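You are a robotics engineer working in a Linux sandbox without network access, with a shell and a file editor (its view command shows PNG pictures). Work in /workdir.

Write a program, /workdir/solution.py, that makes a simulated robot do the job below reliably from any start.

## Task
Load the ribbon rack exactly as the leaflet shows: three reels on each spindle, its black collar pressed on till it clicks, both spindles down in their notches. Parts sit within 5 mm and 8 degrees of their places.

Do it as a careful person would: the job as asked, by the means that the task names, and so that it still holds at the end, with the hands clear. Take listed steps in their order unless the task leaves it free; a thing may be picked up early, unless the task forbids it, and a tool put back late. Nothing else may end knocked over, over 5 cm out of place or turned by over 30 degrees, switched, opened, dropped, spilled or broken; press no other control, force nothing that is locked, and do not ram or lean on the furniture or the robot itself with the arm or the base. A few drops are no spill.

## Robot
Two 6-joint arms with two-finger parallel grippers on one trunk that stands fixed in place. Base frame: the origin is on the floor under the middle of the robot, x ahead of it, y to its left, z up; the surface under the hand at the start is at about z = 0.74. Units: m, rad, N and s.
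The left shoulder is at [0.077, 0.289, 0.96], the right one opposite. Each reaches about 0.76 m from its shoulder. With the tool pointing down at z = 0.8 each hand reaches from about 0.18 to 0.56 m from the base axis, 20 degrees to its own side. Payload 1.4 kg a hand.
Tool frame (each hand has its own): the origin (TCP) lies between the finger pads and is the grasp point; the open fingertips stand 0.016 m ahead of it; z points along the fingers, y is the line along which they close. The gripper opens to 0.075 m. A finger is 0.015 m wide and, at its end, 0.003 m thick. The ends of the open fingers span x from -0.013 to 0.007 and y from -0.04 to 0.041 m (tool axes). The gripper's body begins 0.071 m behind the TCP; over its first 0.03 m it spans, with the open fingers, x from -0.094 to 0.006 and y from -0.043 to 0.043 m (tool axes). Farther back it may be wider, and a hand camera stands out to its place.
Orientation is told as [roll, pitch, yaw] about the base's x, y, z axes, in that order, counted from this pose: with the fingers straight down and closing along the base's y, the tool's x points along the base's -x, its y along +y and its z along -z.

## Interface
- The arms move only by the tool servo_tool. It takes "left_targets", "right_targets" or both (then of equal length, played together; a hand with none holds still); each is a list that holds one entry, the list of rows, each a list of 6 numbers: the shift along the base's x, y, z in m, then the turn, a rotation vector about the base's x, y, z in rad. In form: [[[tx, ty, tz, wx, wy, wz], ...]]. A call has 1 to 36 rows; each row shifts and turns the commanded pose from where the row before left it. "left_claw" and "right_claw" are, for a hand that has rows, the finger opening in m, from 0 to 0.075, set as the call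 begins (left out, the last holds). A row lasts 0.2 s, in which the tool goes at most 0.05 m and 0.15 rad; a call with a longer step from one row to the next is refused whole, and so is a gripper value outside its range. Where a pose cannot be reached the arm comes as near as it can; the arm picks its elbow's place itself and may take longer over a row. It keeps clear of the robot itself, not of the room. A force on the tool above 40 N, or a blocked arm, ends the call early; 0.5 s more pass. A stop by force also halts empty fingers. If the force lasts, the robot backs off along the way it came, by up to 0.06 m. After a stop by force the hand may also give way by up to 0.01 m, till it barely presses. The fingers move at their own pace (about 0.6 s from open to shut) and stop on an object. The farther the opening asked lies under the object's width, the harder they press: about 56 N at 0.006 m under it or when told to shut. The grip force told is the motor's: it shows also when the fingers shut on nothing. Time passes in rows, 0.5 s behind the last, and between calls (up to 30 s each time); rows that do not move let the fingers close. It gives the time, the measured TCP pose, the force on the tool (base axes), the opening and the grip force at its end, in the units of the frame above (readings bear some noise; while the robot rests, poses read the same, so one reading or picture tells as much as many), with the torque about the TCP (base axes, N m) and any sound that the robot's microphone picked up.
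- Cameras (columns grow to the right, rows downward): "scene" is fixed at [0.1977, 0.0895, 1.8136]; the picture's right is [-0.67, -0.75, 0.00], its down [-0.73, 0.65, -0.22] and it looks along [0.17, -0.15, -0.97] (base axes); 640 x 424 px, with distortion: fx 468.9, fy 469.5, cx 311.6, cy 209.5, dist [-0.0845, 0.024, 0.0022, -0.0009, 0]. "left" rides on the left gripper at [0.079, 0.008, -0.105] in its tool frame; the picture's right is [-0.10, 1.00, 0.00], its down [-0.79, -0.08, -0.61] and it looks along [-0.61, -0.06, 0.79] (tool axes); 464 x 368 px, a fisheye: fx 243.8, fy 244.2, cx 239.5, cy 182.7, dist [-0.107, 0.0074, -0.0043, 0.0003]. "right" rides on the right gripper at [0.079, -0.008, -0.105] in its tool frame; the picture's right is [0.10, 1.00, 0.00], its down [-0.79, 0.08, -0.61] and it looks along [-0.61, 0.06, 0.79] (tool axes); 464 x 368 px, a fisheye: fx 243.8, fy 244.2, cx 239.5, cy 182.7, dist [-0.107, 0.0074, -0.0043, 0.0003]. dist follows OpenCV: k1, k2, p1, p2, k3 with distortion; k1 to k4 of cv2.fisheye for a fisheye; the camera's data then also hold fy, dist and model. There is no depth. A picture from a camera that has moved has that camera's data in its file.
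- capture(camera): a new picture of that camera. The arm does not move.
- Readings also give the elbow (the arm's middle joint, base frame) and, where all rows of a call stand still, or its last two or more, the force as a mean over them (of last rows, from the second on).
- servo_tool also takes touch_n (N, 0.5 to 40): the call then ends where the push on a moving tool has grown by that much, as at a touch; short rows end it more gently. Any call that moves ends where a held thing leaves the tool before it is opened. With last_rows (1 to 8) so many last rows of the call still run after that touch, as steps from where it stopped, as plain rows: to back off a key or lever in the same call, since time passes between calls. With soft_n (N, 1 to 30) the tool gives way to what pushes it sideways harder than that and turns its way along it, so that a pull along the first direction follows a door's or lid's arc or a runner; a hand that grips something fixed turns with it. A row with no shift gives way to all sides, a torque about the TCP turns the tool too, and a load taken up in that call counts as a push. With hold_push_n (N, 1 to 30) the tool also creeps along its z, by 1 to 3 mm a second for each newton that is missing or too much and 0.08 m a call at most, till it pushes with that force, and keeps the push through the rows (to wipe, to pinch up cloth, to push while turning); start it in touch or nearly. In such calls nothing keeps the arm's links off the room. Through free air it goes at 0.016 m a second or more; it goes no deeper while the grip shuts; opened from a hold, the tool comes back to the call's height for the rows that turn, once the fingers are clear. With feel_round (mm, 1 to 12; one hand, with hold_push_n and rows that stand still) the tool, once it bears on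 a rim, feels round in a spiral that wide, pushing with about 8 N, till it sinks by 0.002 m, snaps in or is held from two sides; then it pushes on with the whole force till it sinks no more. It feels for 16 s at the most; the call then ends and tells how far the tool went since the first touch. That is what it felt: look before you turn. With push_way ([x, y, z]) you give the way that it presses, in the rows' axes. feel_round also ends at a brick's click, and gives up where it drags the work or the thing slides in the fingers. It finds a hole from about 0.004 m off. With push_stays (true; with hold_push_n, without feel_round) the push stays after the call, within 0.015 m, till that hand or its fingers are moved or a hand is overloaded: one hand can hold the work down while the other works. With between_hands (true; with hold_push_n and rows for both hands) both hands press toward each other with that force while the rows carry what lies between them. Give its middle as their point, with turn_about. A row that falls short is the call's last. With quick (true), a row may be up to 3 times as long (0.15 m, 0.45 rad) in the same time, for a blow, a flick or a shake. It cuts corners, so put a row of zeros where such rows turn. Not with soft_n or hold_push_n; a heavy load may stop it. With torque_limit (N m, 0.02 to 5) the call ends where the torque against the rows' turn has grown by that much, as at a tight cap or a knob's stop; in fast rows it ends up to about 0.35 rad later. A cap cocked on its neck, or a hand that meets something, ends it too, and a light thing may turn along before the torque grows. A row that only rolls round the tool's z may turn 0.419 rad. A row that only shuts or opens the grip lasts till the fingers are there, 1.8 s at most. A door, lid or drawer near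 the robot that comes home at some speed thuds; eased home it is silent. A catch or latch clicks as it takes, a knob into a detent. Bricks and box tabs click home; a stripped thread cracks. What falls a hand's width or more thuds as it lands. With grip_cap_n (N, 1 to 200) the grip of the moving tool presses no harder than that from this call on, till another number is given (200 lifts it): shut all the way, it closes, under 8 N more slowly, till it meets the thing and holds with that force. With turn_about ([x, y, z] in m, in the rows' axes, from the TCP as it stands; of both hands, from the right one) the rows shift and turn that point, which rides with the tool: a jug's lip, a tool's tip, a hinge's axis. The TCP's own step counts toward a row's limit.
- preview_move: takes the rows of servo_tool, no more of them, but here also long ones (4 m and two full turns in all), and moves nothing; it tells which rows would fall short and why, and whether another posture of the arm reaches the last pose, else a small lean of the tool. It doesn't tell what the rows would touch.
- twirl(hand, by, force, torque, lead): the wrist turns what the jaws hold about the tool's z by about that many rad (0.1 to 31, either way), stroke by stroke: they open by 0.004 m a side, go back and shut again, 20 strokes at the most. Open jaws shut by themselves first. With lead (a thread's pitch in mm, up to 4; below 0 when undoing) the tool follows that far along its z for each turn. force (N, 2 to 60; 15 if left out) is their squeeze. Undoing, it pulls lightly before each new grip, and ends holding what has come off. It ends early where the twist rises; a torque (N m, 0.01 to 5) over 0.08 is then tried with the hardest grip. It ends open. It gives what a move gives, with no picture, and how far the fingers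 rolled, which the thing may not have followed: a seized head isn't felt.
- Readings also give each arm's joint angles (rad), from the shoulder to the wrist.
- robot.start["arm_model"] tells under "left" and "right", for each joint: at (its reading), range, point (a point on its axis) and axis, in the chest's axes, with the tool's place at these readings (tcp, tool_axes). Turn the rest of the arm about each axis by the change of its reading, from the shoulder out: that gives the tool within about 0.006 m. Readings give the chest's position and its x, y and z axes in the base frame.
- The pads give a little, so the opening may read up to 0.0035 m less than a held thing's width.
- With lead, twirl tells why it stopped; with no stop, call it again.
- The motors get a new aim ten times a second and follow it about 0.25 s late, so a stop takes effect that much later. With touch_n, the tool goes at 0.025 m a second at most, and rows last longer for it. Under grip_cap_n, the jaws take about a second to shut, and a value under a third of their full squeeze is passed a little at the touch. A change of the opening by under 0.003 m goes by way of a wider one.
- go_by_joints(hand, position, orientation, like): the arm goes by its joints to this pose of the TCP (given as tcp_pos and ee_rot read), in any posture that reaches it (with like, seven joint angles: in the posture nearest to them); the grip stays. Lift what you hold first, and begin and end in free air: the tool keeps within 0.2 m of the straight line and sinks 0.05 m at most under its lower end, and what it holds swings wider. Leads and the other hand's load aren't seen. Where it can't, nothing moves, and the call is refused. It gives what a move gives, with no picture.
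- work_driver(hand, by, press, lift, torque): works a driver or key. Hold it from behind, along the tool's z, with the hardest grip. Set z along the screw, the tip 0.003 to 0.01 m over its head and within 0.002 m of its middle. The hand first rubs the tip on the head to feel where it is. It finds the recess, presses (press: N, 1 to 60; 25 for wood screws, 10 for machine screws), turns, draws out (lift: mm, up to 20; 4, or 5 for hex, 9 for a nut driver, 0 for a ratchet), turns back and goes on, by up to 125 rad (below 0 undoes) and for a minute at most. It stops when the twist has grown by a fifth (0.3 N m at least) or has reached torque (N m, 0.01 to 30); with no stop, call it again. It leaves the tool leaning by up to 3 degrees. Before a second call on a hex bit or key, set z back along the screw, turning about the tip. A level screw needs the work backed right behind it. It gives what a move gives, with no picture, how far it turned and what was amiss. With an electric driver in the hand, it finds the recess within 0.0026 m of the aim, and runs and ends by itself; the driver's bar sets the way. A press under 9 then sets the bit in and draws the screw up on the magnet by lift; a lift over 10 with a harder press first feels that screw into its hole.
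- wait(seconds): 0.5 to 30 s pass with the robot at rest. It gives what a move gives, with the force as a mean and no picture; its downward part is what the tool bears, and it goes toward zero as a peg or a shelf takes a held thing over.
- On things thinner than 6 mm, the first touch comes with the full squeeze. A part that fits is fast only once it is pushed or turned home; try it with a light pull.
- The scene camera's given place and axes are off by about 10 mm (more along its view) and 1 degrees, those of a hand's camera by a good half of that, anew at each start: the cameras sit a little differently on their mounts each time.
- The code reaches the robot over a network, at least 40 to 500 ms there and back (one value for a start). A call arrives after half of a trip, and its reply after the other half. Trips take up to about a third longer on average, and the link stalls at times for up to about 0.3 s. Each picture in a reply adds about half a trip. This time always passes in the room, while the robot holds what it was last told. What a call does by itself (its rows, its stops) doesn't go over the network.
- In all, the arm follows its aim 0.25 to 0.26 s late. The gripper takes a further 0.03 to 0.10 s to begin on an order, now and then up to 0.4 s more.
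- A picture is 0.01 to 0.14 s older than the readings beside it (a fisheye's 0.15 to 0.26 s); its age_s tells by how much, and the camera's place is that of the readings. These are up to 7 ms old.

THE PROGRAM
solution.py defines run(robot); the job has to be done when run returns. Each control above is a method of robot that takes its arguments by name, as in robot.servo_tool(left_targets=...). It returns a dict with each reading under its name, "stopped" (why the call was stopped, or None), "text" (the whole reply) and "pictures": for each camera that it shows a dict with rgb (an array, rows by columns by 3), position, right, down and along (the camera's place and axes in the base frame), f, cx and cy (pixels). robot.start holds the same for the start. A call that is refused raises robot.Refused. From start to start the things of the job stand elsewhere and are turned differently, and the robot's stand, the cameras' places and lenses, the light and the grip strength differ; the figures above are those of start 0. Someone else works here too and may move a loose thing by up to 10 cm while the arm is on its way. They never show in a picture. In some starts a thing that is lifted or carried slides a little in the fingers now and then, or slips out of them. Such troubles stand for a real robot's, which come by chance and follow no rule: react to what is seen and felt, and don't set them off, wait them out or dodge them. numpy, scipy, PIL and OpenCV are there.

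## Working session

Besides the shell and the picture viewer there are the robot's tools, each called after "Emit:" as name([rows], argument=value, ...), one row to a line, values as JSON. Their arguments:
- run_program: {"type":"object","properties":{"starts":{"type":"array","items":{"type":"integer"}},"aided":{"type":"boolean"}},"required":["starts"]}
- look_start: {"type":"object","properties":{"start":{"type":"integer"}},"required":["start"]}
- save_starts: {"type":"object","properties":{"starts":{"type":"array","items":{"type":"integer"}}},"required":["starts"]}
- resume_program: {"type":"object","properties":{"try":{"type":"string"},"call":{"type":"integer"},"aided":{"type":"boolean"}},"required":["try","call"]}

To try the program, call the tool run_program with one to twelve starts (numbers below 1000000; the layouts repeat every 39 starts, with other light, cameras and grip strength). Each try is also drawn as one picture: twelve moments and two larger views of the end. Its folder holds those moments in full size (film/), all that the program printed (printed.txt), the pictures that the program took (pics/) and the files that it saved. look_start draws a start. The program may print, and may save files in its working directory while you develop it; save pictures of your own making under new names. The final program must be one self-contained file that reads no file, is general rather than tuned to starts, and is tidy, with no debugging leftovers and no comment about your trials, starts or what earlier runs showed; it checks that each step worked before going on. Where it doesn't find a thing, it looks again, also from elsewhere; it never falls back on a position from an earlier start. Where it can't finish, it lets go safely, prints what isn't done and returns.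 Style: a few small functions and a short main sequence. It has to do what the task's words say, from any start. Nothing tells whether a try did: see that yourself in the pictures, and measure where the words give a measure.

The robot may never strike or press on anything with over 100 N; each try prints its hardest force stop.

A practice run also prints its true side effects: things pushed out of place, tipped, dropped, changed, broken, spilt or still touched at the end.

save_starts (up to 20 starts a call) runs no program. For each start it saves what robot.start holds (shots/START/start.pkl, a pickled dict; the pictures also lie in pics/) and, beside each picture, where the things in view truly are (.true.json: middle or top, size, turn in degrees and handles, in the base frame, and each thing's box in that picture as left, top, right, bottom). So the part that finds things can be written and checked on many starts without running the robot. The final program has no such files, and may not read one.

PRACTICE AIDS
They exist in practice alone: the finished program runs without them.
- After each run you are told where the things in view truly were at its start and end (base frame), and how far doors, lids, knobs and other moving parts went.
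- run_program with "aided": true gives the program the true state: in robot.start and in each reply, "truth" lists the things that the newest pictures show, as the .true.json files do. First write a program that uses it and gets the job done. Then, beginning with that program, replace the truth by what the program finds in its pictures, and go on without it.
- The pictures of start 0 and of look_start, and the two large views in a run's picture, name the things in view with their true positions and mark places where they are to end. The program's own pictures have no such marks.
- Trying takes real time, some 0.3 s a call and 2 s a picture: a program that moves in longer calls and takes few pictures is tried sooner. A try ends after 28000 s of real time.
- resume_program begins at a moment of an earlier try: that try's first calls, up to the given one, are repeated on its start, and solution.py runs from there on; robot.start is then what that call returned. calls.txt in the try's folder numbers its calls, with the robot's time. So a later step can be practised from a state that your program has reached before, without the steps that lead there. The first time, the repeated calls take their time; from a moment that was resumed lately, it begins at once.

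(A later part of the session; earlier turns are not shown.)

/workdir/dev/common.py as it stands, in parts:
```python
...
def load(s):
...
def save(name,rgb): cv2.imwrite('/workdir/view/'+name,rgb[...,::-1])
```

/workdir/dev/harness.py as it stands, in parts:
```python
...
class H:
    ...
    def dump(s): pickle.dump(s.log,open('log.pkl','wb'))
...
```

Emit:
run_program(starts=[0])

```text
start 0: the program ran to its end; ended at 127 s after 98 calls; force stops 0; side effects: none; picture: runs/004_start0/film.png
truly, at the start (base frame, m): wooden spindle middle [0.572, -0.164, 0.813], turned -146.0 degrees; red ribbon reel middle [0.511, -0.248, 0.76], turned -153.0 degrees; white ribbon reel middle [0.349, 0.089, 0.76], turned -21.0 degrees; green ribbon reel middle [0.435, 0.333, 0.751], turned 128.0 degrees; wooden spindle middle [0.296, 0.01, 0.813], turned -131.0 degrees; blue ribbon reel middle [0.295, -0.322, 0.76], turned -165.0 degrees; yellow ribbon reel middle [0.486, 0.22, 0.76], turned -112.0 degrees; pink ribbon reel middle [0.6, -0.339, 0.758], turned -66.0 degrees; black collar middle [0.328, -0.055, 0.755], turned -161.0 degrees; black collar middle [0.415, -0.233, 0.755], turned -88.0 degrees; ribbon rack middle [0.46, -0.065, 0.796], turned -90.0 degrees; ribbon project board middle [0.44, -0.065, 0.754], turned -90.0 degrees
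truly, at the end (base frame, m): wooden spindle middle [0.572, -0.164, 0.813], turned -146.0 degrees; red ribbon reel middle [0.511, -0.248, 0.76], turned -153.0 degrees; white ribbon reel middle [0.349, 0.089, 0.76], turned -21.0 degrees; green ribbon reel middle [0.435, 0.333, 0.751], turned 128.0 degrees; wooden spindle middle [0.296, 0.01, 0.813], turned -131.0 degrees; blue ribbon reel middle [0.295, -0.322, 0.76], turned -165.0 degrees; yellow ribbon reel middle [0.486, 0.22, 0.76], turned -112.0 degrees; pink ribbon reel middle [0.6, -0.339, 0.758], turned -66.0 degrees; black collar middle [0.328, -0.055, 0.755], turned -161.0 degrees; black collar middle [0.415, -0.233, 0.755], turned -88.0 degrees
2 ] err [ 0.1 -0.9 -0.3] [-0.1  0.2 -0.2] F [9.0, 0.9, 1.5] op 0.075 0.1 None 
GO right [ 0.45  -0.205  0.92 ] err [-1.2 -0.4  1.4] [-0.1 -0.   0.3] F [-7.0, 0.0, -2.8] op 0.075 0.0 None 
GO right [ 0.45  -0.205  0.92 ] err [ 0.4 -2.4 -2.1] [-0.   0.3 -0.2] F [12.4, 3.8, 1.6] op 0.075 0.1 None 
GO right [ 0.45  -0.205  0.92 ] err [ 0.7 -1.4 -1.6] [-0.2  0.2  0. ] F [11.5, 4.1, 1.5] op 0.075 0.0 None 
GO right [ 0.3   -0.315  0.95 ] err [2.  0.5 0.7] [-0.2 -0.4  0. ] F [2.1, 1.2, 1.6] op 0.075 0.1 None 
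GO right [ 0.3   -0.315  0.95 ] err [-0.4 -0.7  0.2] [0.2 0.2 0.2] F [-4.1, 1.1, -3.9] op 0.075 0.1 None 
GO right [ 0.5   -0.315  0.95 ] err [ 0.7 -1.1  3.6] [-0.2  0.  -0.1] F [-11.2, -0.1, -3.3] op 0.075 0.0 None 
GO right [ 0.25  -0.365  0.92 ] err [ 5.1  2.4 -0.7] [ 0.1 -0.2  0.3] F [-2.6, -0.5, -0.3] op 0.075 0.1 None 
GO right [ 0.25 -0.42  0.98] err [ 1.2  0.8 -0.2] [-0.1  0.1  0.3] F [-3.9, 1.4, -3.0] op 0.075 0.0 None 
GO left [0.35  0.235 0.95 ] err [-2.4 -1.1 -0.6] [-0.1  0.2 -0.1] F [-4.9, 2.5, -0.4] op 0.075 0.0 None 
GO left [0.35  0.085 0.95 ] err [-2.3  0.2  0.5] [-0.6  0.  -0.1] F [-8.9, 6.2, -4.3] op 0.075 0.1 None 
skip [ 0.35  -0.065  0.96 ] 0 10
skip [ 0.45  -0.065  0.92 ] 0 20
skip [ 0.45  -0.065  0.92 ] 60 20
GO left [ 0.45  -0.065  0.92 ] err [-0.1  4.1 -1.4] [0.6 0.5 0.4] F [-3.4, 3.1, 0.9] op 0.075 0.0 None 
GO left [ 0.42  -0.065  0.9  ] err [ 4.9 -3.8  6.7] [-1.6 -1.5 -0.4] F [-10.5, 10.5, -4.3] op 0.075 0.1 None 
skip [ 0.47  -0.005  0.88 ] -90 0
skip [ 0.47  -0.005  0.88 ] -45 10
skip [ 0.47  -0.005  0.88 ] 0 10
skip [ 0.47  -0.005  0.88 ] 30 0
skip [0.45  0.075 0.92 ] 0 0
GO left [0.45  0.075 0.92 ] err [-3.3  1.4 -5.1] [ 0.5  1.1 -0.4] F [3.5, -2.9, -0.4] op 0.075 0.1 None 
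GO left [0.45  0.075 0.92 ] err [ 0.4 -0.6  1.6] [ 0.2 -0.6 -0.3] F [5.9, -3.3, 2.0] op 0.075 0.1 None 
skip [0.45  0.075 0.92 ] -70 0
GO left [0.45  0.075 0.92 ] err [-1.3  2.8 -1. ] [-0.3 -0.1 99. ] F [7.7, -3.2, 1.2] op 0.075 0.1 None 
GO left [0.3   0.185 0.95 ] err [-3.5  1.3 -5.3] [-16.4  46.5  85.6] F [3.1, -1.9, 0.2] op 0.075 0.1 None 
GO left [0.3   0.185 0.95 ] err [-2.9  0.4 -1.7] [-0.1 -0.3 98.4] F [1.0, 1.7, -1.7] op 0.075 0.1 None 
GO left [0.5   0.185 0.95 ] err [-3.6 -0.8 -1.2] [-33.7   0.   92.8] F [4.3, -0.5, 1.2] op 0.075 0.1 None 
GO left [0.25  0.235 0.92 ] err [ 2.6 -0.6 -2.4] [-0.2 -1.  98.8] F [-1.9, -1.2, -1.2] op 0.075 0.1 None 
GO left [0.25 0.42 0.98] err [-1.1 -1.3 -1.9] [ 0.4 -0.2 98.4] F [-3.0, -5.8, -4.4] op 0.075 0.1 None
```

```bash
cd /workdir; cat > dev/cam.py <<'E'
import numpy as np, cv2, pickle
from scipy.spatial.transform import Rotation as Rot
class Cam:
    def __init__(s,p):
        s.p=p; s.t=np.array(p['position'],float); R=np.array([p['right'],p['down'],p['along']],float).T
        u,_,v=np.linalg.svd(R); s.R=u@v; s.rgb=p['rgb']; s.k=np.array(p['dist']); s.fish=p['model']=='fisheye'
        s.f=np.array([p['f'],p['fy']]); s.c=np.array([p['cx'],p['cy']])
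    def pix(s,c):
        k=s.k
        if s.fish:
            r=np.hypot(c[...,0],c[...,1])+1e-12; th=np.arctan2(r,c[...,2]); t2=th*th
            d=th*(1+t2*(k[0]+t2*(k[1]+t2*(k[2]+t2*k[3]))))
            return c[...,:2]*(d/r)[...,None]*s.f+s.c
        x,y=c[...,0]/c[...,2],c[...,1]/c[...,2]; r2=x*x+y*y; g=1+r2*(k[0]+r2*(k[1]+r2*k[4]))
        return np.stack([x*g+2*k[2]*x*y+k[3]*(r2+2*x*x),y*g+k[2]*(r2+2*y*y)+2*k[3]*x*y],-1)*s.f+s.c
    def proj(s,X): return s.pix((np.asarray(X,float)-s.t)@s.R)
    def ray_cam(s,uv):
        m=(np.asarray(uv,float)-s.c)/s.f; k=s.k
        if s.fish:
            d=np.linalg.norm(m,axis=-1)+1e-12; th=d.copy()
            for _ in range(12):
                t2=th*th; th=np.minimum(d/(1+t2*(k[0]+t2*(k[1]+t2*(k[2]+t2*k[3])))),1.5)
            return np.concatenate([m*(np.sin(th)/d)[...,None],np.cos(th)[...,None]],-1)
        u=cv2.undistortPoints(m.reshape(-1,1,2),np.eye(3),k).reshape(m.shape)
        r=np.concatenate([u,np.ones(u.shape[:-1]+(1,))],-1); return r/np.linalg.norm(r,axis=-1,keepdims=True)
    def ray(s,uv): return s.ray_cam(uv)@s.R.T
    def onz(s,uv,z):
        r=s.ray(uv); return s.t+r*((z-s.t[2])/r[...,2])[...,None]
    def plane(s,x0,x1,y0,y1,z,res=0.001):
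        y,x=np.meshgrid(np.arange(y1,y0,-res),np.arange(x1,x0,-res))
        m=s.proj(np.stack([x,y,0*x+z],-1)).astype(np.float32)
        return cv2.remap(s.rgb,m[...,0],m[...,1],cv2.INTER_CUBIC)
E
cd dev; python3 -c "
from cam import *; from common import save
L=pickle.load(open('../runs/004_start0/log.pkl','rb'))
T=[]
for i,l in enumerate(L):
    print(i,l['cam'],l['pic']['position'],l['r'][('right' if l['cam']=='right' else 'left')+'_ee_rot'])
    if i in (0,1,2,5,8,10,12,14,16,17,18,len(L)-1):
        t=Cam(l['pic']).plane(0.24,0.64,-0.45,0.32,0.749,0.0012)
        cv2.rectangle(t,(int((0.32-0.275)/0.0012),int((0.64-0.59)/0.0012)),(int((0.32+0.405)/0.0012),int((0.64-0.29)/0.0012)),(255,0,0))
        cv2.putText(t,str(i),(5,20),0,0.7,(255,0,0),2); T.append(t)
save('a.png',np.vstack([np.hstack(T[i:i+3]) for i in range(0,12,3)]))
"
```

```text
0 right [ 0.2683 -0.3743  1.0553] [0.0, 0.004, 0.004]
1 right [ 0.2697 -0.2233  1.0536] [0.005, -0.007, 0.004]
2 right [ 0.2538 -0.0709  1.0504] [0.004, -0.175, 0.002]
3 right [ 0.3373 -0.0724  0.9944] [0.005, -0.347, 0.002]
4 right [0.3865 0.0257 0.9942] [0.007, -0.347, -1.047]
5 right [ 0.3995 -0.1647  0.9934] [-0.005, -0.355, 1.045]
6 right [ 0.3357 -0.1246  0.9816] [0.004, -0.26, 0.523]
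7 right [ 0.4768 -0.2032  0.9866] [-0.003, -0.005, 1.567]
8 right [ 0.4081 -0.1988  0.9691] [0.002, -0.161, 0.796]
9 right [ 0.3739 -0.1331  0.9702] [0.003, -0.173, 0.009]
10 right [ 0.3968 -0.0936  0.9855] [0.002, -0.009, -0.513]
11 right [ 0.3715 -0.2132  1.0229] [-0.003, 0.005, 0.0]
12 right [ 0.3291 -0.2135  0.9719] [-0.001, -0.519, -0.002]
13 right [ 0.4142 -0.1338  1.0267] [0.002, -0.004, -1.217]
14 right [ 0.4303 -0.2844  1.0233] [0.005, 0.005, 1.218]
15 right [ 0.4723 -0.2828  1.0233] [0.005, 0.002, 1.746]
16 right [ 0.2673 -0.4311  1.0031] [-0.009, -0.52, 1.227]
17 right [ 0.2208 -0.324   1.0557] [0.003, 0.0, 0.007]
18 right [ 0.3911 -0.3244  1.0258] [-0.005, -0.351, 0.0]
19 right [ 0.1753 -0.3716  1.0245] [0.002, -0.005, 0.002]
20 left [0.2687 0.243  1.0554] [-0.003, 0.003, -0.002]
21 left [0.2684 0.0954 1.0563] [-0.011, -0.002, -0.002]
22 left [0.4027 0.0373 0.9812] [-0.008, -0.314, -1.035]
23 left [ 0.3349 -0.004   0.9791] [-0.004, -0.264, -0.53]
24 left [0.3248 0.0868 0.9664] [0.014, -0.497, -0.014]
25 left [0.4144 0.0035 1.0264] [-0.009, -0.007, 1.215]
26 left [0.3692 0.0881 1.0239] [-0.004, -0.005, -0.018]
27 left [0.2044 0.2054 1.0384] [-0.508, 0.088, 0.48]
28 left [0.3006 0.1066 1.0542] [-0.005, 0.0, 1.718]
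29 left [0.4658 0.1073 1.0501] [-0.344, 0.051, 1.717]
30 left [0.255  0.1551 1.0226] [-0.012, -0.007, 1.723]
31 scene [0.1977 0.0895 1.8136] [-0.004, -0.007, 2.218]
```

View /workdir/view/a.png

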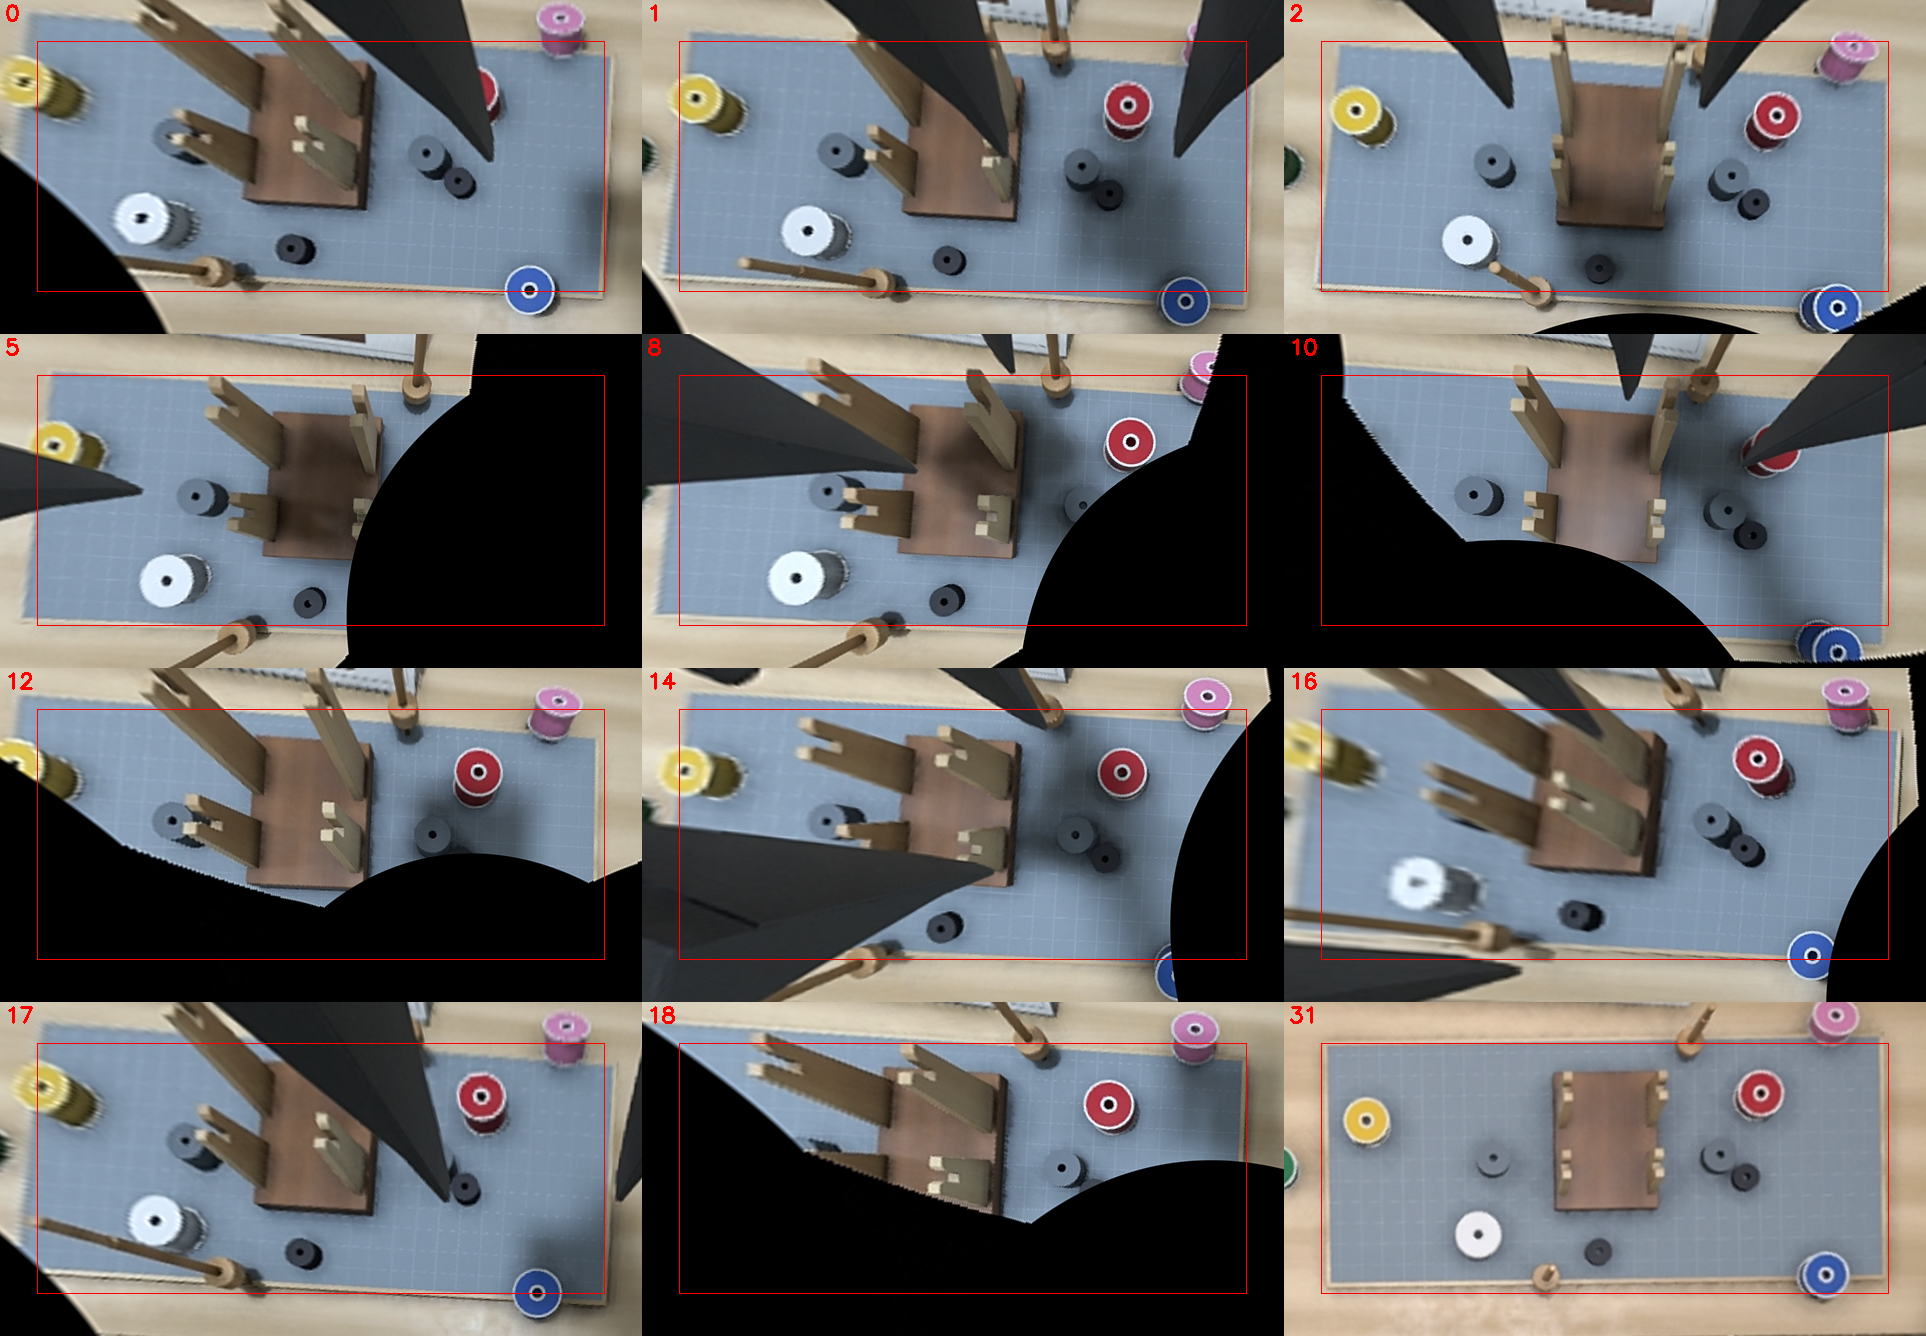

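```bash
cd /workdir/dev; python3 -c "
from cam import *; from common import save
L=pickle.load(open('../runs/004_start0/log.pkl','rb'))
z=lambda i,x0,y0,x1,y1,s: cv2.resize(L[i]['pic']['rgb'][y0:y1,x0:x1][::-1,::-1],None,fx=s,fy=s,interpolation=cv2.INTER_CUBIC)
save('a.png',np.hstack([z(7,60,0,400,320,3),z(8,100,0,440,320,3)]))
"
```

```text
(no output)
```

View /workdir/view/a.png

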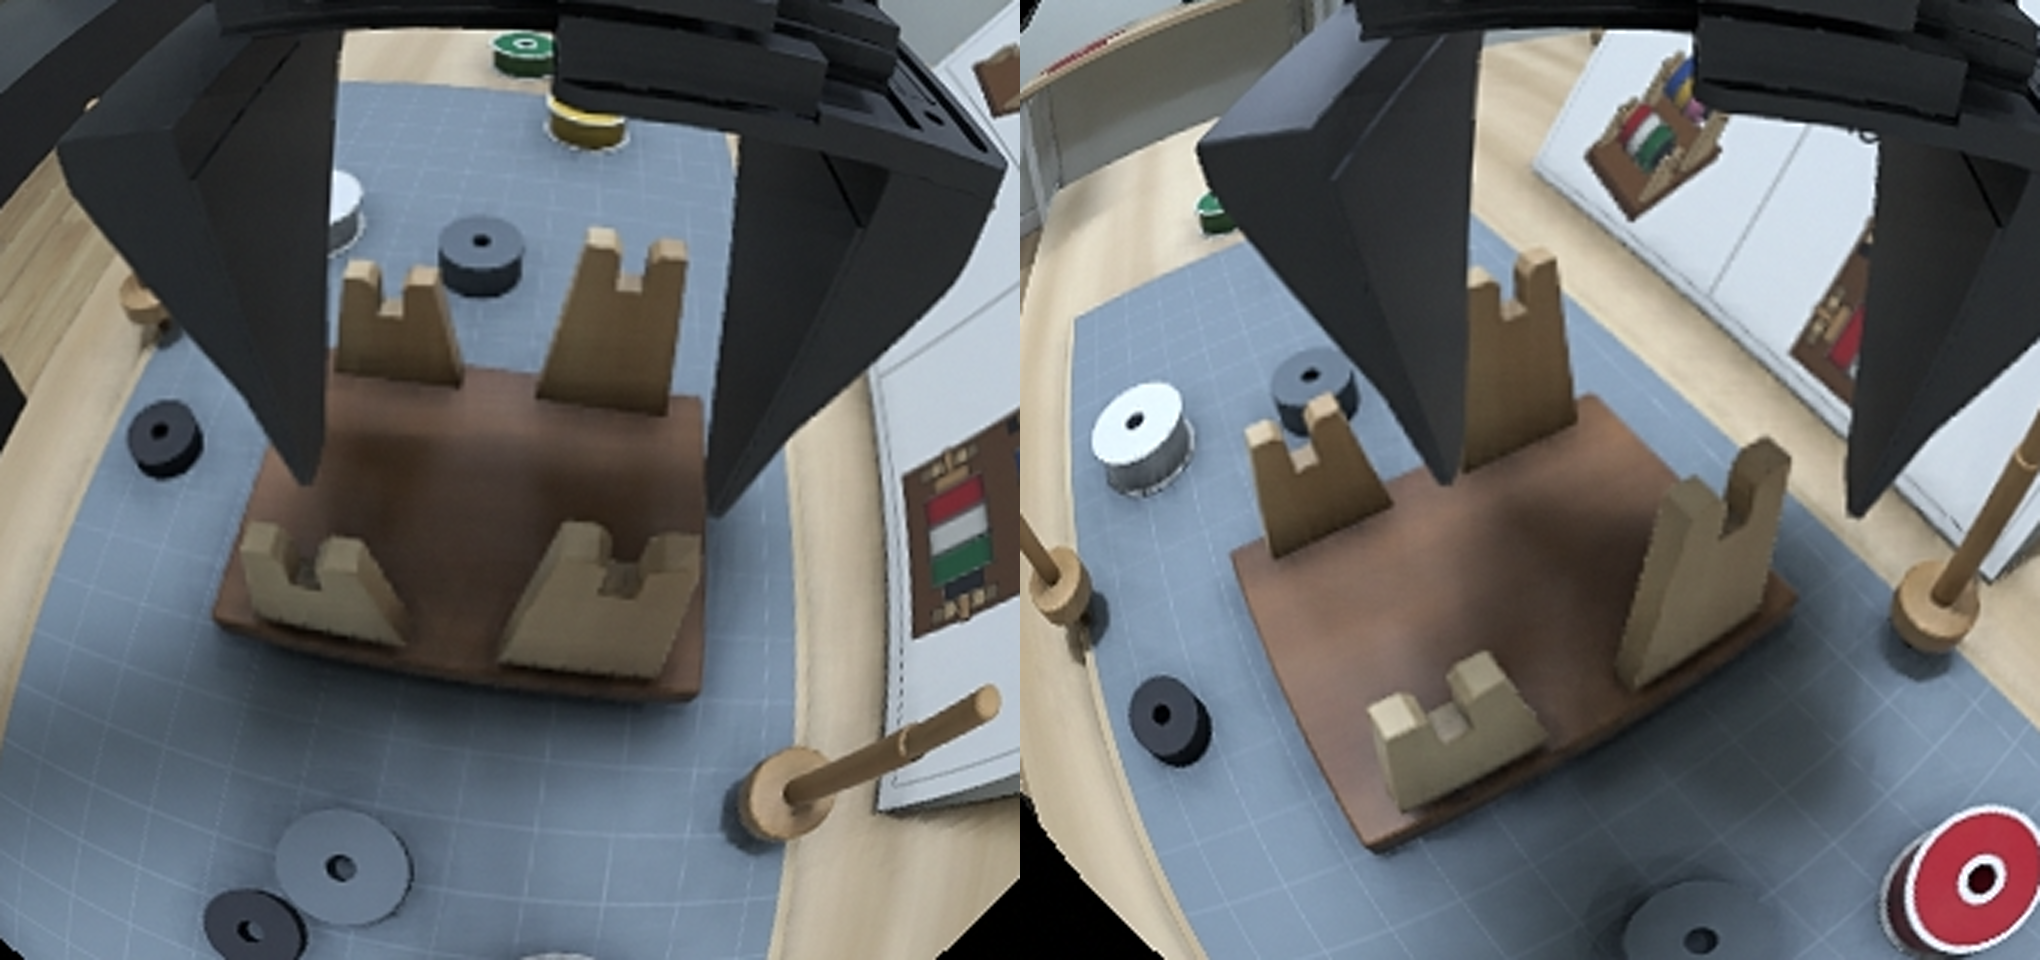

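```bash
cd /workdir/dev; cat > edge.py <<'E'
import numpy as np, cv2
from scipy.spatial.transform import Rotation as Rot
from cam import Cam
def rot(v): return Rot.from_rotvec(v).as_matrix()
def samp(im,uv):
    sh=uv.shape[:-1]; m=uv.reshape(sh[0],-1,2).astype(np.float32)
    from scipy.ndimage import map_coordinates
    return map_coordinates(im,[uv[...,1],uv[...,0]],order=1,mode='nearest')
def prep(c):
    f=c.rgb.astype(np.float32); lg=np.log(cv2.GaussianBlur(f,(0,0),0.6)+8)
    c.lum=lg.mean(2); c.blue=lg[...,2]-lg[...,0]
    h,w=c.lum.shape; v,u=np.mgrid[:h,:w]
    ok=np.hypot(u-c.c[0],v-c.c[1])<228 if c.fish else np.ones((h,w),bool)
    ok[:2]=ok[-2:]=False; ok[:,:2]=ok[:,-2:]=False
    if c.fish:
        dark=(cv2.GaussianBlur(f,(0,0),1).max(2)<75)
        m=GRIP[c.name]
        ok&=~m
    c.ok=ok.astype(np.float32)
def search(c,im,uv,n,reach,kind='edge'):
    s=np.arange(-reach-2,reach+2.01,0.5); t=np.stack([-n[:,1],n[:,0]],1)
    P=uv[:,None]+n[:,None]*s[None,:,None]
    al=(-1,0,1) if kind=='edge' else (-3,-1.5,0,1.5,3)
    prof=sum(samp(im,P+t[:,None]*a) for a in al)/len(al)
    ok=samp(c.ok,P)>0.99
    if kind=='ridge': g=prof[:,4:-4]-np.maximum(prof[:,:-8],prof[:,8:])*0.5-np.minimum(prof[:,:-8],prof[:,8:])*0.5-0.5*abs(prof[:,:-8]-prof[:,8:])*0.5
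    else: g=(prof[:,6:-2]-prof[:,2:-6])
    g=np.where(ok[:,:-8]&ok[:,8:],g,0)
    s=s[4:-4]; k=np.argmax(g*np.exp(-0.5*(s/(1.2*reach))**2),1); k=np.clip(k,1,len(s)-2); i=np.arange(len(k))
    a,b,d=g[i,k-1],g[i,k],g[i,k+1]
    good=(b>=a)&(b>=d)&(a!=0)&(d!=0)
    off=s[k]+0.5*np.clip(0.5*(a-d)/np.minimum(a-2*b+d,-1e-9),-1,1)
    return off,np.where(good,b,0)
def seg(a,b,side,step):
    a=np.array(a,float);b=np.array(b,float); L=np.linalg.norm(b-a); n=max(1,int(L/step))
    P=a+(b-a)*((np.arange(n)+.5)/n)[:,None]
    return np.hstack([P,np.tile((b-a)/L,(n,1)),np.tile(side,(n,1))])
def normals(c,M):
    uv=c.proj(M[:,:3]); t=c.proj(M[:,:3]+1e-4*M[:,3:6])-uv; t/=np.linalg.norm(t,axis=1)[:,None]+1e-12
    n=np.stack([-t[:,1],t[:,0]],1); sd=c.proj(M[:,:3]+1e-4*M[:,6:9])-uv
    return uv,n*np.sign((n*sd).sum(1)+1e-12)[:,None]
def visible(c,M):
    uv=c.proj(M[:,:3]); z=((M[:,:3]-c.t)@c.R)[:,2]
    h,w=c.ok.shape
    return (z>0.02)&(uv[:,0]>0)&(uv[:,0]<w-1)&(uv[:,1]>0)&(uv[:,1]<h-1)&(samp(c.ok,uv)>0.99)
import pickle,os
GRIP=pickle.load(open('/workdir/dev/grip.pkl','rb')) if os.path.exists('/workdir/dev/grip.pkl') else None
E
python3 -c "
from cam import *; from common import *
L=pickle.load(open('../runs/004_start0/log.pkl','rb'))
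G={};o=[]
for h in ('left','right'):
    A=np.array([l['pic']['rgb'].max(2) for l in L if l['cam']==h])
    m=np.percentile(A,75,axis=0)<85
    m=cv2.morphologyEx(m.astype(np.uint8),cv2.MORPH_OPEN,np.ones((2,2)))
    m[:120]=0
    G[h]=cv2.dilate(cv2.morphologyEx(m,cv2.MORPH_CLOSE,np.ones((9,9))),np.ones((7,7)))>0
    o.append(np.dstack([G[h]*255,np.percentile(A,75,axis=0),A.min(0)]).astype(np.uint8))
pickle.dump(G,open('grip.pkl','wb')); 
# fingers over starts
for h in ('left','right'):
    o.append(np.mean([load(s)[0]['pictures'][h]['rgb'] for s in range(40)],0).astype(np.uint8))
save('a.png',np.hstack(o))
for s in range(6):
    d,_=load(s)
    for h in ('left','right'):
        p=d['pictures'][h]; from ik import DOWN
        R=Rot.from_euler('xyz',d[h+'_ee_rot']).as_matrix()@DOWN
        print(s,h,p['f'],p['fy'],p['cx'],p['cy'],p['dist'],p['rgb'].shape,((p['position']-d[h+'_tcp_pos'])@R).round(4),(p['along']@R).round(3))
"
```

```text
0 left 243.8 244.2 239.5 182.7 [-0.107   0.0074 -0.0043  0.0003] (368, 464, 3) [ 0.0792  0.0089 -0.1056] [-0.61 -0.06  0.79]
0 right 243.8 244.2 239.5 182.7 [-0.107   0.0074 -0.0043  0.0003] (368, 464, 3) [ 0.0794 -0.0083 -0.1057] [-0.61  0.06  0.79]
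1 left 243.8 244.2 239.5 182.7 [-0.107   0.0074 -0.0043  0.0003] (368, 464, 3) [ 0.0783  0.0068 -0.1059] [-0.609 -0.059  0.791]
1 right 243.8 244.2 239.5 182.7 [-0.107   0.0074 -0.0043  0.0003] (368, 464, 3) [ 0.0791 -0.0073 -0.1056] [-0.61   0.058  0.79 ]
2 left 243.8 244.2 239.5 182.7 [-0.107   0.0074 -0.0043  0.0003] (368, 464, 3) [ 0.08    0.0069 -0.1064] [-0.608 -0.06   0.791]
2 right 243.8 244.2 239.5 182.7 [-0.107   0.0074 -0.0043  0.0003] (368, 464, 3) [ 0.0787 -0.0077 -0.1058] [-0.609  0.059  0.791]
3 left 243.8 244.2 239.5 182.7 [-0.107   0.0074 -0.0043  0.0003] (368, 464, 3) [ 0.0802  0.0068 -0.1065] [-0.608 -0.059  0.792]
3 right 243.8 244.2 239.5 182.7 [-0.107   0.0074 -0.0043  0.0003] (368, 464, 3) [ 0.0788 -0.0078 -0.1059] [-0.608  0.06   0.792]
4 left 243.8 244.2 239.5 182.7 [-0.107   0.0074 -0.0043  0.0003] (368, 464, 3) [ 0.08    0.0083 -0.1059] [-0.609 -0.06   0.791]
4 right 243.8 244.2 239.5 182.7 [-0.107   0.0074 -0.0043  0.0003] (368, 464, 3) [ 0.0789 -0.0081 -0.1059] [-0.609  0.059  0.791]
5 left 243.8 244.2 239.5 182.7 [-0.107   0.0074 -0.0043  0.0003] (368, 464, 3) [ 0.0797  0.0085 -0.1055] [-0.609 -0.061  0.791]
5 right 243.8 244.2 239.5 182.7 [-0.107   0.0074 -0.0043  0.0003] (368, 464, 3) [ 0.0793 -0.0083 -0.1058] [-0.61   0.059  0.791]
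```

View /workdir/view/a.png

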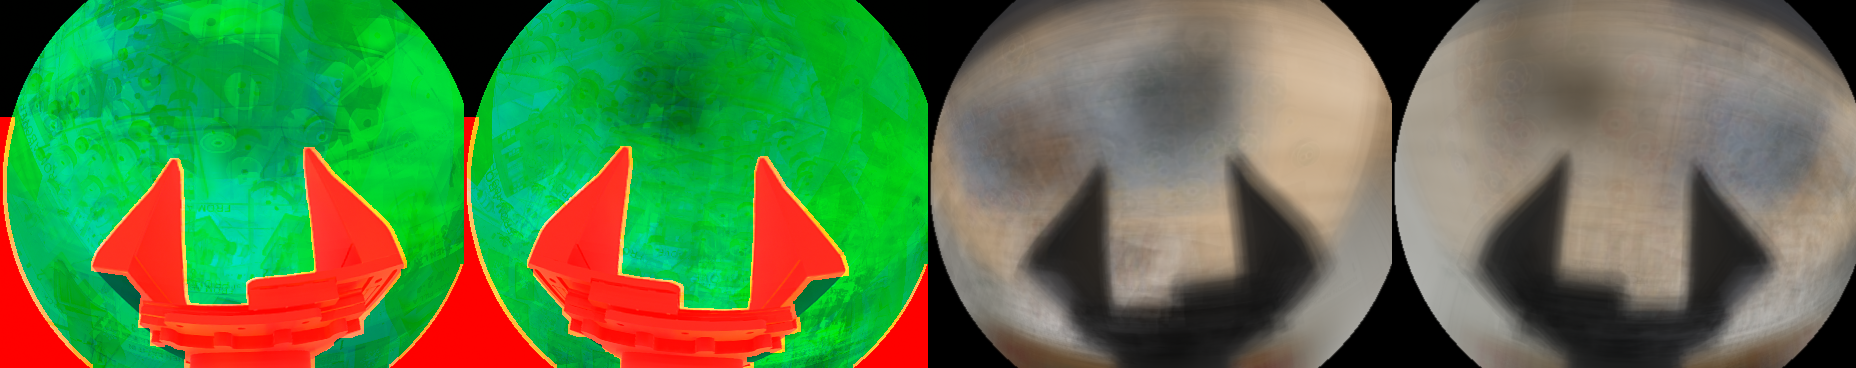

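```bash
cd /workdir/dev; cat > fit0.py <<'E'
from edge import *; from common import save
L=pickle.load(open('../runs/004_start0/log.pkl','rb'))
O=np.array([0.44,-0.065,0.749])
def rect(x0,x1,y0,y1,z,sgn,step):
    return np.vstack([seg((x0,y0,z),(x0,y1,z),(sgn,0,0),step),seg((x1,y0,z),(x1,y1,z),(-sgn,0,0),step),seg((x0,y0,z),(x1,y0,z),(0,sgn,0),step),seg((x0,y1,z),(x1,y1,z),(0,-sgn,0),step)])
def box_sil(c,x0,x1,y0,y1,z0,z1,step):
    return np.vstack([seg((x0,y0,z0 if c.t[0]<x0 else z1),(x0,y1,z0 if c.t[0]<x0 else z1),(-1,0,0),step),seg((x1,y0,z0 if c.t[0]>x1 else z1),(x1,y1,z0 if c.t[0]>x1 else z1),(1,0,0),step),
      seg((x0,y0,z0 if c.t[1]<y0 else z1),(x1,y0,z0 if c.t[1]<y0 else z1),(0,-1,0),step),seg((x0,y1,z0 if c.t[1]>y1 else z1),(x1,y1,z0 if c.t[1]>y1 else z1),(0,1,0),step)])
def solve(c,P,tgt,n,w,scale):
    for it in range(5):
        R,t=c.R.copy(),c.t.copy(); pc=(P-t)@R
        r=((c.pix(pc)-tgt)*n).sum(1); J=[]
        for k in range(6):
            e=np.zeros(6); e[k]=1e-5
            J.append((((c.pix((P-t-e[:3])@(rot(e[3:])@R))-tgt)*n).sum(1)-r)/1e-5)
        J=np.array(J).T; W=w/(1+(r/scale)**2)**2
        d=-np.linalg.solve(J.T@(J*W[:,None])+np.diag([1e3]*3+[50]*3),J.T@(W*r))
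        c.t=t+d[:3]; c.R=rot(d[3:])@R
    return r,W
def load_cam(l):
    c=Cam(l['pic']); c.name=l['cam']; c.t=c.t-O; prep(c); return c
def coarse(c,mx=0.146,my=0.336):
    for reach in (30,20,10,5,3,3):
        M=np.vstack([rect(-mx,mx,-my,my,0,1,0.006),box_sil(c,-0.062,0.102,-0.062,0.062,0,0.012,0.005)]); M=M[visible(c,M)]
        uv,n=normals(c,M); off,g=search(c,c.blue,uv,n,reach); k=g>0.12
        r,W=solve(c,M[k,:3],(uv+n*off[:,None])[k],n[k],np.ones(k.sum()),max(reach/3,0.7))
    return r
if __name__=='__main__':
    T=[];C=[]
    for i,l in enumerate(L):
        c=load_cam(l); t0,R0=c.t.copy(),c.R.copy(); r=coarse(c); C.append(c)
        print(i,len(r),np.median(abs(r)).round(2),((c.t-t0)*1e3).round(1),np.degrees(Rot.from_matrix(c.R@R0.T).as_rotvec()).round(1))
    for i in (1,7,11,13):
        t=C[i].plane(-0.17,0.17,-0.36,0.1,0,0.0005); 
        g=cv2.cvtColor(t,cv2.COLOR_RGB2GRAY).astype(np.float32); hp=g-cv2.GaussianBlur(g,(0,0),3); hp=np.clip(hp,-3,6)
        for ax,top in ((1,0.17),(0,0.1)):
            p=hp.mean(ax); from scipy.signal import find_peaks
            print(i,ax,((top-find_peaks(p,height=0.25,distance=15)[0]*0.0005)*1e3).round(1))
        T.append(t)
    save('a.png',np.vstack([np.hstack(T[:2]),np.hstack(T[2:])]))
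E
python3 fit0.py
```

```text
0 244 0.14 [-11.2  -0.2 -16.2] [-1.2 -3.5  3.1]
1 267 0.23 [ -5.6  -0.4 -10. ] [-0.7 -3.1  3.1]
2 296 0.15 [-3.9  5.9 -7. ] [-1.1 -3.   2.8]
3 157 0.09 [-16.3   4.6 -11.9] [-1.4 -5.2  2.9]
4 181 0.17 [-0.1  0.1 -1. ] [-1.4 -1.2  3.1]
5 197 0.15 [1.3 7.2 1.4] [-1.  -2.1  2.7]
6 207 0.09 [-1.7  7.9 -3.1] [-1.2 -2.7  2.5]
7 147 0.13 [ 3.9 10.3 -0.5] [-0.6 -0.2  3.4]
8 182 0.23 [ 3.4  8.2 -0.6] [-1.1 -1.4  3.1]
9 172 0.13 [-2.6  6.4 -9.1] [-1.5 -3.2  2.9]
10 132 0.05 [ 1.9  4.5 -5.8] [-1.4 -1.8  3.3]
11 201 0.15 [ 0.5  1.2 -7.7] [-0.8 -2.3  3.4]
12 148 0.05 [ 4.2 -0.  -3.4] [-2.  -1.9  2.2]
13 160 0.12 [-5.2 -2.1 -3.7] [-1.3 -2.   3.6]
14 202 0.08 [0.7 2.9 0.6] [-0.5 -1.   3.1]
15 189 0.11 [4.4 4.8 1.5] [-0.7  0.2  3.3]
16 225 0.11 [-3.2 -5.3  2.3] [-1.4 -2.2  3.1]
17 249 0.21 [ -6.5  -1.1 -14.8] [-0.9 -3.1  3.2]
18 148 0.1 [ 1.8 -0.4 -6.7] [-1.9 -2.   2.5]
19 229 0.15 [ -3.5  -0.6 -15.6] [-1.  -2.6  3.3]
20 271 0.12 [-17.1   2.4 -16.9] [-2.5 -5.9  1.1]
21 289 0.2 [-13.1   0.6  -9.5] [-3.5 -3.6  1. ]
22 79 0.09 [ 21.2  37.4 -28.2] [-11.5   4.2   4.5]
23 207 0.11 [-12.1  -5.8  -5.4] [-3.2 -1.9  0.9]
24 182 0.2 [-10.7  -2.7  -4.8] [-3.4 -3.7 -0.2]
25 183 0.15 [-6.6  3.8  6.6] [-3.1 -3.   0.8]
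26 213 0.24 [-9.8  3.5 -9.4] [-3.2 -3.5  0.9]
27 295 0.15 [-12.    7.  -11.5] [-2.  -5.1  0.2]
28 118 0.05 [-6.1  4.2 13.6] [-2.6 -3.1  1.3]
29 105 0.05 [-5.8  5.8 13.1] [-2.4 -3.2  0.4]
30 88 0.05 [-8.3  6.8 11.4] [-2.3 -3.9  1. ]
31 370 0.14 [-54.8   2.2   8.1] [ 0.2 -2.2 -0.8]
1 1 [ 156.   148.   132.5  116.5  107.    96.    80.    64.    54.5   46.
   28.5   13.     3.   -23.   -48.5  -56.5  -64.   -74.   -99.5 -125.
 -142.  -150.  -164. ]
1 0 [  91.    82.    73.5   65.    56.5   43.    30.5   18.     7.    -1.
  -11.5  -20.5  -29.   -38.   -51.5  -65.   -76.   -88.5 -113.5 -122.
 -131.5 -140.  -164.5 -180.5 -190.5 -215.5 -234.  -241.5 -251.5 -266.
 -273.5 -292.  -316.5 -331.5 -339.5 -348. ]
7 1 [ 161.   147.5  134.   109.5   97.5   83.5   58.    32.     6.5   -1.5
  -19.5  -29.5  -45.5  -54.   -63.5  -71.5  -98.  -106.  -115.5 -124.
 -140.  -148.  -156. ]
7 0 [  91.5   76.5   59.5   49.    36.5   23.    14.5    4.    -7.   -15.5
  -24.5  -34.5  -50.5  -60.   -72.5  -86.5 -100.5 -111.5 -120.5 -138.
 -154.5 -163.5 -190.5 -216.  -230.5]
11 1 [ 158.5  148.   134.   119.5  108.    92.5   82.    57.    40.    31.
   16.     5.5   -4.5  -12.   -20.   -45.5  -59.   -71.   -96.5 -122.5
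 -131.  -147.5 -160. ]
11 0 [  91.5   83.5   74.    57.5   49.5   38.5   13.5    1.5  -11.   -21.5
  -29.5  -38.   -52.   -64.5  -72.   -88.5 -101.5 -113.5 -139.5 -154.5
 -164.  -173.5 -190.5 -215.  -226.5 -241.  -266.  -292.  -316.5 -339.
 -348.5]
13 1 [ 160.   148.   133.5  121.5  107.5   95.5   81.5   55.5   47.    29.5
    4.    -8.   -22.   -31.   -48.   -73.5  -99.  -124.5 -147.5 -155.
 -163. ]
13 0 [  19.5   -6.5  -37.   -56.   -65.5  -77.   -86.   -96.5 -111.5 -121.5
 -138.  -153.  -163.  -180.  -189.5 -214.5 -223.  -240.5 -249.5 -265.5
 -291.  -303.5 -317.5 -339. ]
```

```bash
cd /workdir/dev; cat > fit1.py <<'E'
from fit0 import *
from scipy.optimize import least_squares
def grid(px,py,ox,oy,step=0.006):
    S=[seg((ox+px*k,-0.33,0),(ox+px*k,0.33,0),(1,0,0),step) for k in range(-5,6)]
    S+=[seg((-0.14,oy+py*k,0),(0.14,oy+py*k,0),(0,1,0),step) for k in range(-13,13)]
    return np.vstack(S)
names=['mx','my','px','py','ox','oy','bx0','bx1','by0','by1','bz']
g0=np.array([0.146,0.336,0.0254,0.0254,0.0055,0.0135,-0.062,0.102,-0.062,0.062,0.012])
def model(c,g):
    A=np.vstack([rect(-g[0],g[0],-g[1],g[1],0,1,0.00601),box_sil(c,*g[6:10],0,g[10],0.00501)])
    return A,grid(*g[2:6])
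def fine(c,g,reaches=(3,2,2)):
    for reach in reaches:
        A,G=model(c,g); ka=np.where(visible(c,A))[0]; kg=np.where(visible(c,G)&(np.linalg.norm(G[:,:3]-c.t,axis=1)<0.36)&~((abs(G[:,0]-0.02)<0.09)&(abs(G[:,1])<0.07)))[0]
        uv,n=normals(c,A[ka]); off,s=search(c,c.blue,uv,n,reach); k=s>0.12
        uv2,n2=normals(c,G[kg]); off2,s2=search(c,c.lum,uv2,n2,reach,'ridge'); k2=(s2>0.015)&(s2<0.2)
        P=np.vstack([A[ka][k,:3],G[kg][k2,:3]]); tg=np.vstack([(uv+n*off[:,None])[k],(uv2+n2*off2[:,None])[k2]]); N=np.vstack([n[k],n2[k2]])
        r,W=solve(c,P,tg,N,np.ones(len(P)),0.8)
    return ka[k],kg[k2],tg,N,r
if __name__=='__main__':
  C=[]
  for i,l in enumerate(L[:-1]):
    if i==22: continue
    c=load_cam(l); coarse(c); c.i=i; C.append(c)
  g=g0.copy()
  for it in range(3):
    obs=[fine(c,g) for c in C]
    print([(len(o[0]),len(o[1]),np.median(abs(o[4])).round(2).item()) for o in obs][:8])
    # Schur-like: reduce per camera
    Hs=np.zeros((11,11)); bs=np.zeros(11)
    for c,(ka,kg,tg,N,r) in zip(C,obs):
        def f(gg,e=np.zeros(6)):
            A,G=model(c,gg); P=np.vstack([A[ka,:3],G[kg,:3]])
            return ((c.pix((P-c.t-e[:3])@(rot(e[3:])@c.R))-tg)*N).sum(1)
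        r=f(g); Jg=np.array([(f(g+np.eye(11)[k]*1e-7)-r)/1e-7 for k in range(11)]).T; Jc=np.array([(f(g,np.eye(6)[k]*1e-6)-r)/1e-6 for k in range(6)]).T
        w=1/(1+(r/0.6)**2); Jg*=w[:,None]; Jc*=w[:,None]; r=r*w
        Q=np.linalg.qr(Jc)[0]; Jg-=Q@(Q.T@Jg); r-=Q@(Q.T@r); Hs+=Jg.T@Jg; bs+=Jg.T@r
    pri=np.ones(11)*1e3; pri[3]=1e14
    g=g-np.linalg.solve(Hs+np.diag(pri),bs); print(dict(zip(names,(g*1e3).round(2).tolist())))
  for c in C: fine(c,g)
  pickle.dump([(c.i,c.t,c.R) for c in C],open('poses004.pkl','wb'))
E
python3 fit1.py
```

```text
[(209, 102, 0.2), (242, 174, 0.25), (247, 186, 0.29), (135, 182, 0.31), (133, 262, 0.24), (157, 197, 0.44), (157, 295, 0.39), (73, 411, 0.2)]
{'mx': 145.02, 'my': 335.36, 'px': 25.42, 'py': 25.4, 'ox': 5.54, 'oy': 14.28, 'bx0': -61.14, 'bx1': 102.13, 'by0': -61.14, 'by1': 62.0, 'bz': 12.55}
[(179, 220, 0.19), (201, 354, 0.16), (236, 245, 0.2), (119, 442, 0.13), (126, 318, 0.12), (156, 208, 0.2), (121, 392, 0.25), (76, 411, 0.17)]
{'mx': 144.21, 'my': 334.56, 'px': 25.42, 'py': 25.4, 'ox': 5.09, 'oy': 15.15, 'bx0': -61.31, 'bx1': 102.28, 'by0': -60.23, 'by1': 61.77, 'bz': 13.37}
[(172, 223, 0.15), (234, 359, 0.15), (257, 256, 0.15), (135, 442, 0.13), (165, 317, 0.11), (180, 202, 0.12), (147, 411, 0.2), (112, 418, 0.19)]
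{'mx': 143.67, 'my': 334.05, 'px': 25.41, 'py': 25.4, 'ox': 4.67, 'oy': 15.69, 'bx0': -61.63, 'bx1': 101.92, 'by0': -59.69, 'by1': 61.49, 'bz': 13.94}
```

```bash
cd /workdir/dev; sed -i 's/for it in range(3):/for it in range(12):/; s/    print(\[(len(o\[0\])/    if it==11: print([(len(o[0])/' fit1.py; python3 fit1.py | tail -4; python3 -c "
from fit0 import *
Ps={i:(t,R) for i,t,R in pickle.load(open('poses004.pkl','rb'))}
def cam(i):
    c=load_cam(L[i]); c.t,c.R=Ps[i]; return c
T=[]
for i,box in ((19,(-0.17,-0.02,-0.36,-0.21)),(18,(0.02,0.17,-0.36,-0.21)),(20,(-0.17,-0.02,0.21,0.36)),(29,(0.02,0.17,0.21,0.36))):
    t=cam(i).plane(*box,0,0.0003)
    for x in (-.15,-.145,-.14,.14,.145,.15): cv2.line(t,(0,int((box[1]-x)/0.0003)),(150,int((box[1]-x)/0.0003)),(255,0,0))
    for x in (-.34,-.335,-.33,.33,.335,.34): cv2.line(t,(int((box[3]-x)/0.0003),200),(int((box[3]-x)/0.0003),300),(255,0,0))
    T.append(t[:500,:500])
save('a.png',np.vstack([np.hstack(T[:2]),np.hstack(T[2:])]))
"
```

```text
{'mx': 143.42, 'my': 333.36, 'px': 25.4, 'py': 25.4, 'ox': 4.51, 'oy': 16.46, 'bx0': -61.79, 'bx1': 101.75, 'by0': -58.92, 'by1': 61.85, 'bz': 14.09}
{'mx': 143.42, 'my': 333.35, 'px': 25.4, 'py': 25.4, 'ox': 4.51, 'oy': 16.47, 'bx0': -61.78, 'bx1': 101.73, 'by0': -58.92, 'by1': 61.83, 'bz': 14.11}
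[(213, 226, 0.08), (253, 358, 0.09), (274, 264, 0.08), (143, 448, 0.1), (188, 318, 0.08), (191, 193, 0.09), (177, 408, 0.12), (119, 398, 0.11)]
{'mx': 143.42, 'my': 333.36, 'px': 25.4, 'py': 25.4, 'ox': 4.51, 'oy': 16.46, 'bx0': -61.78, 'bx1': 101.73, 'by0': -58.92, 'by1': 61.82, 'bz': 14.12}
```

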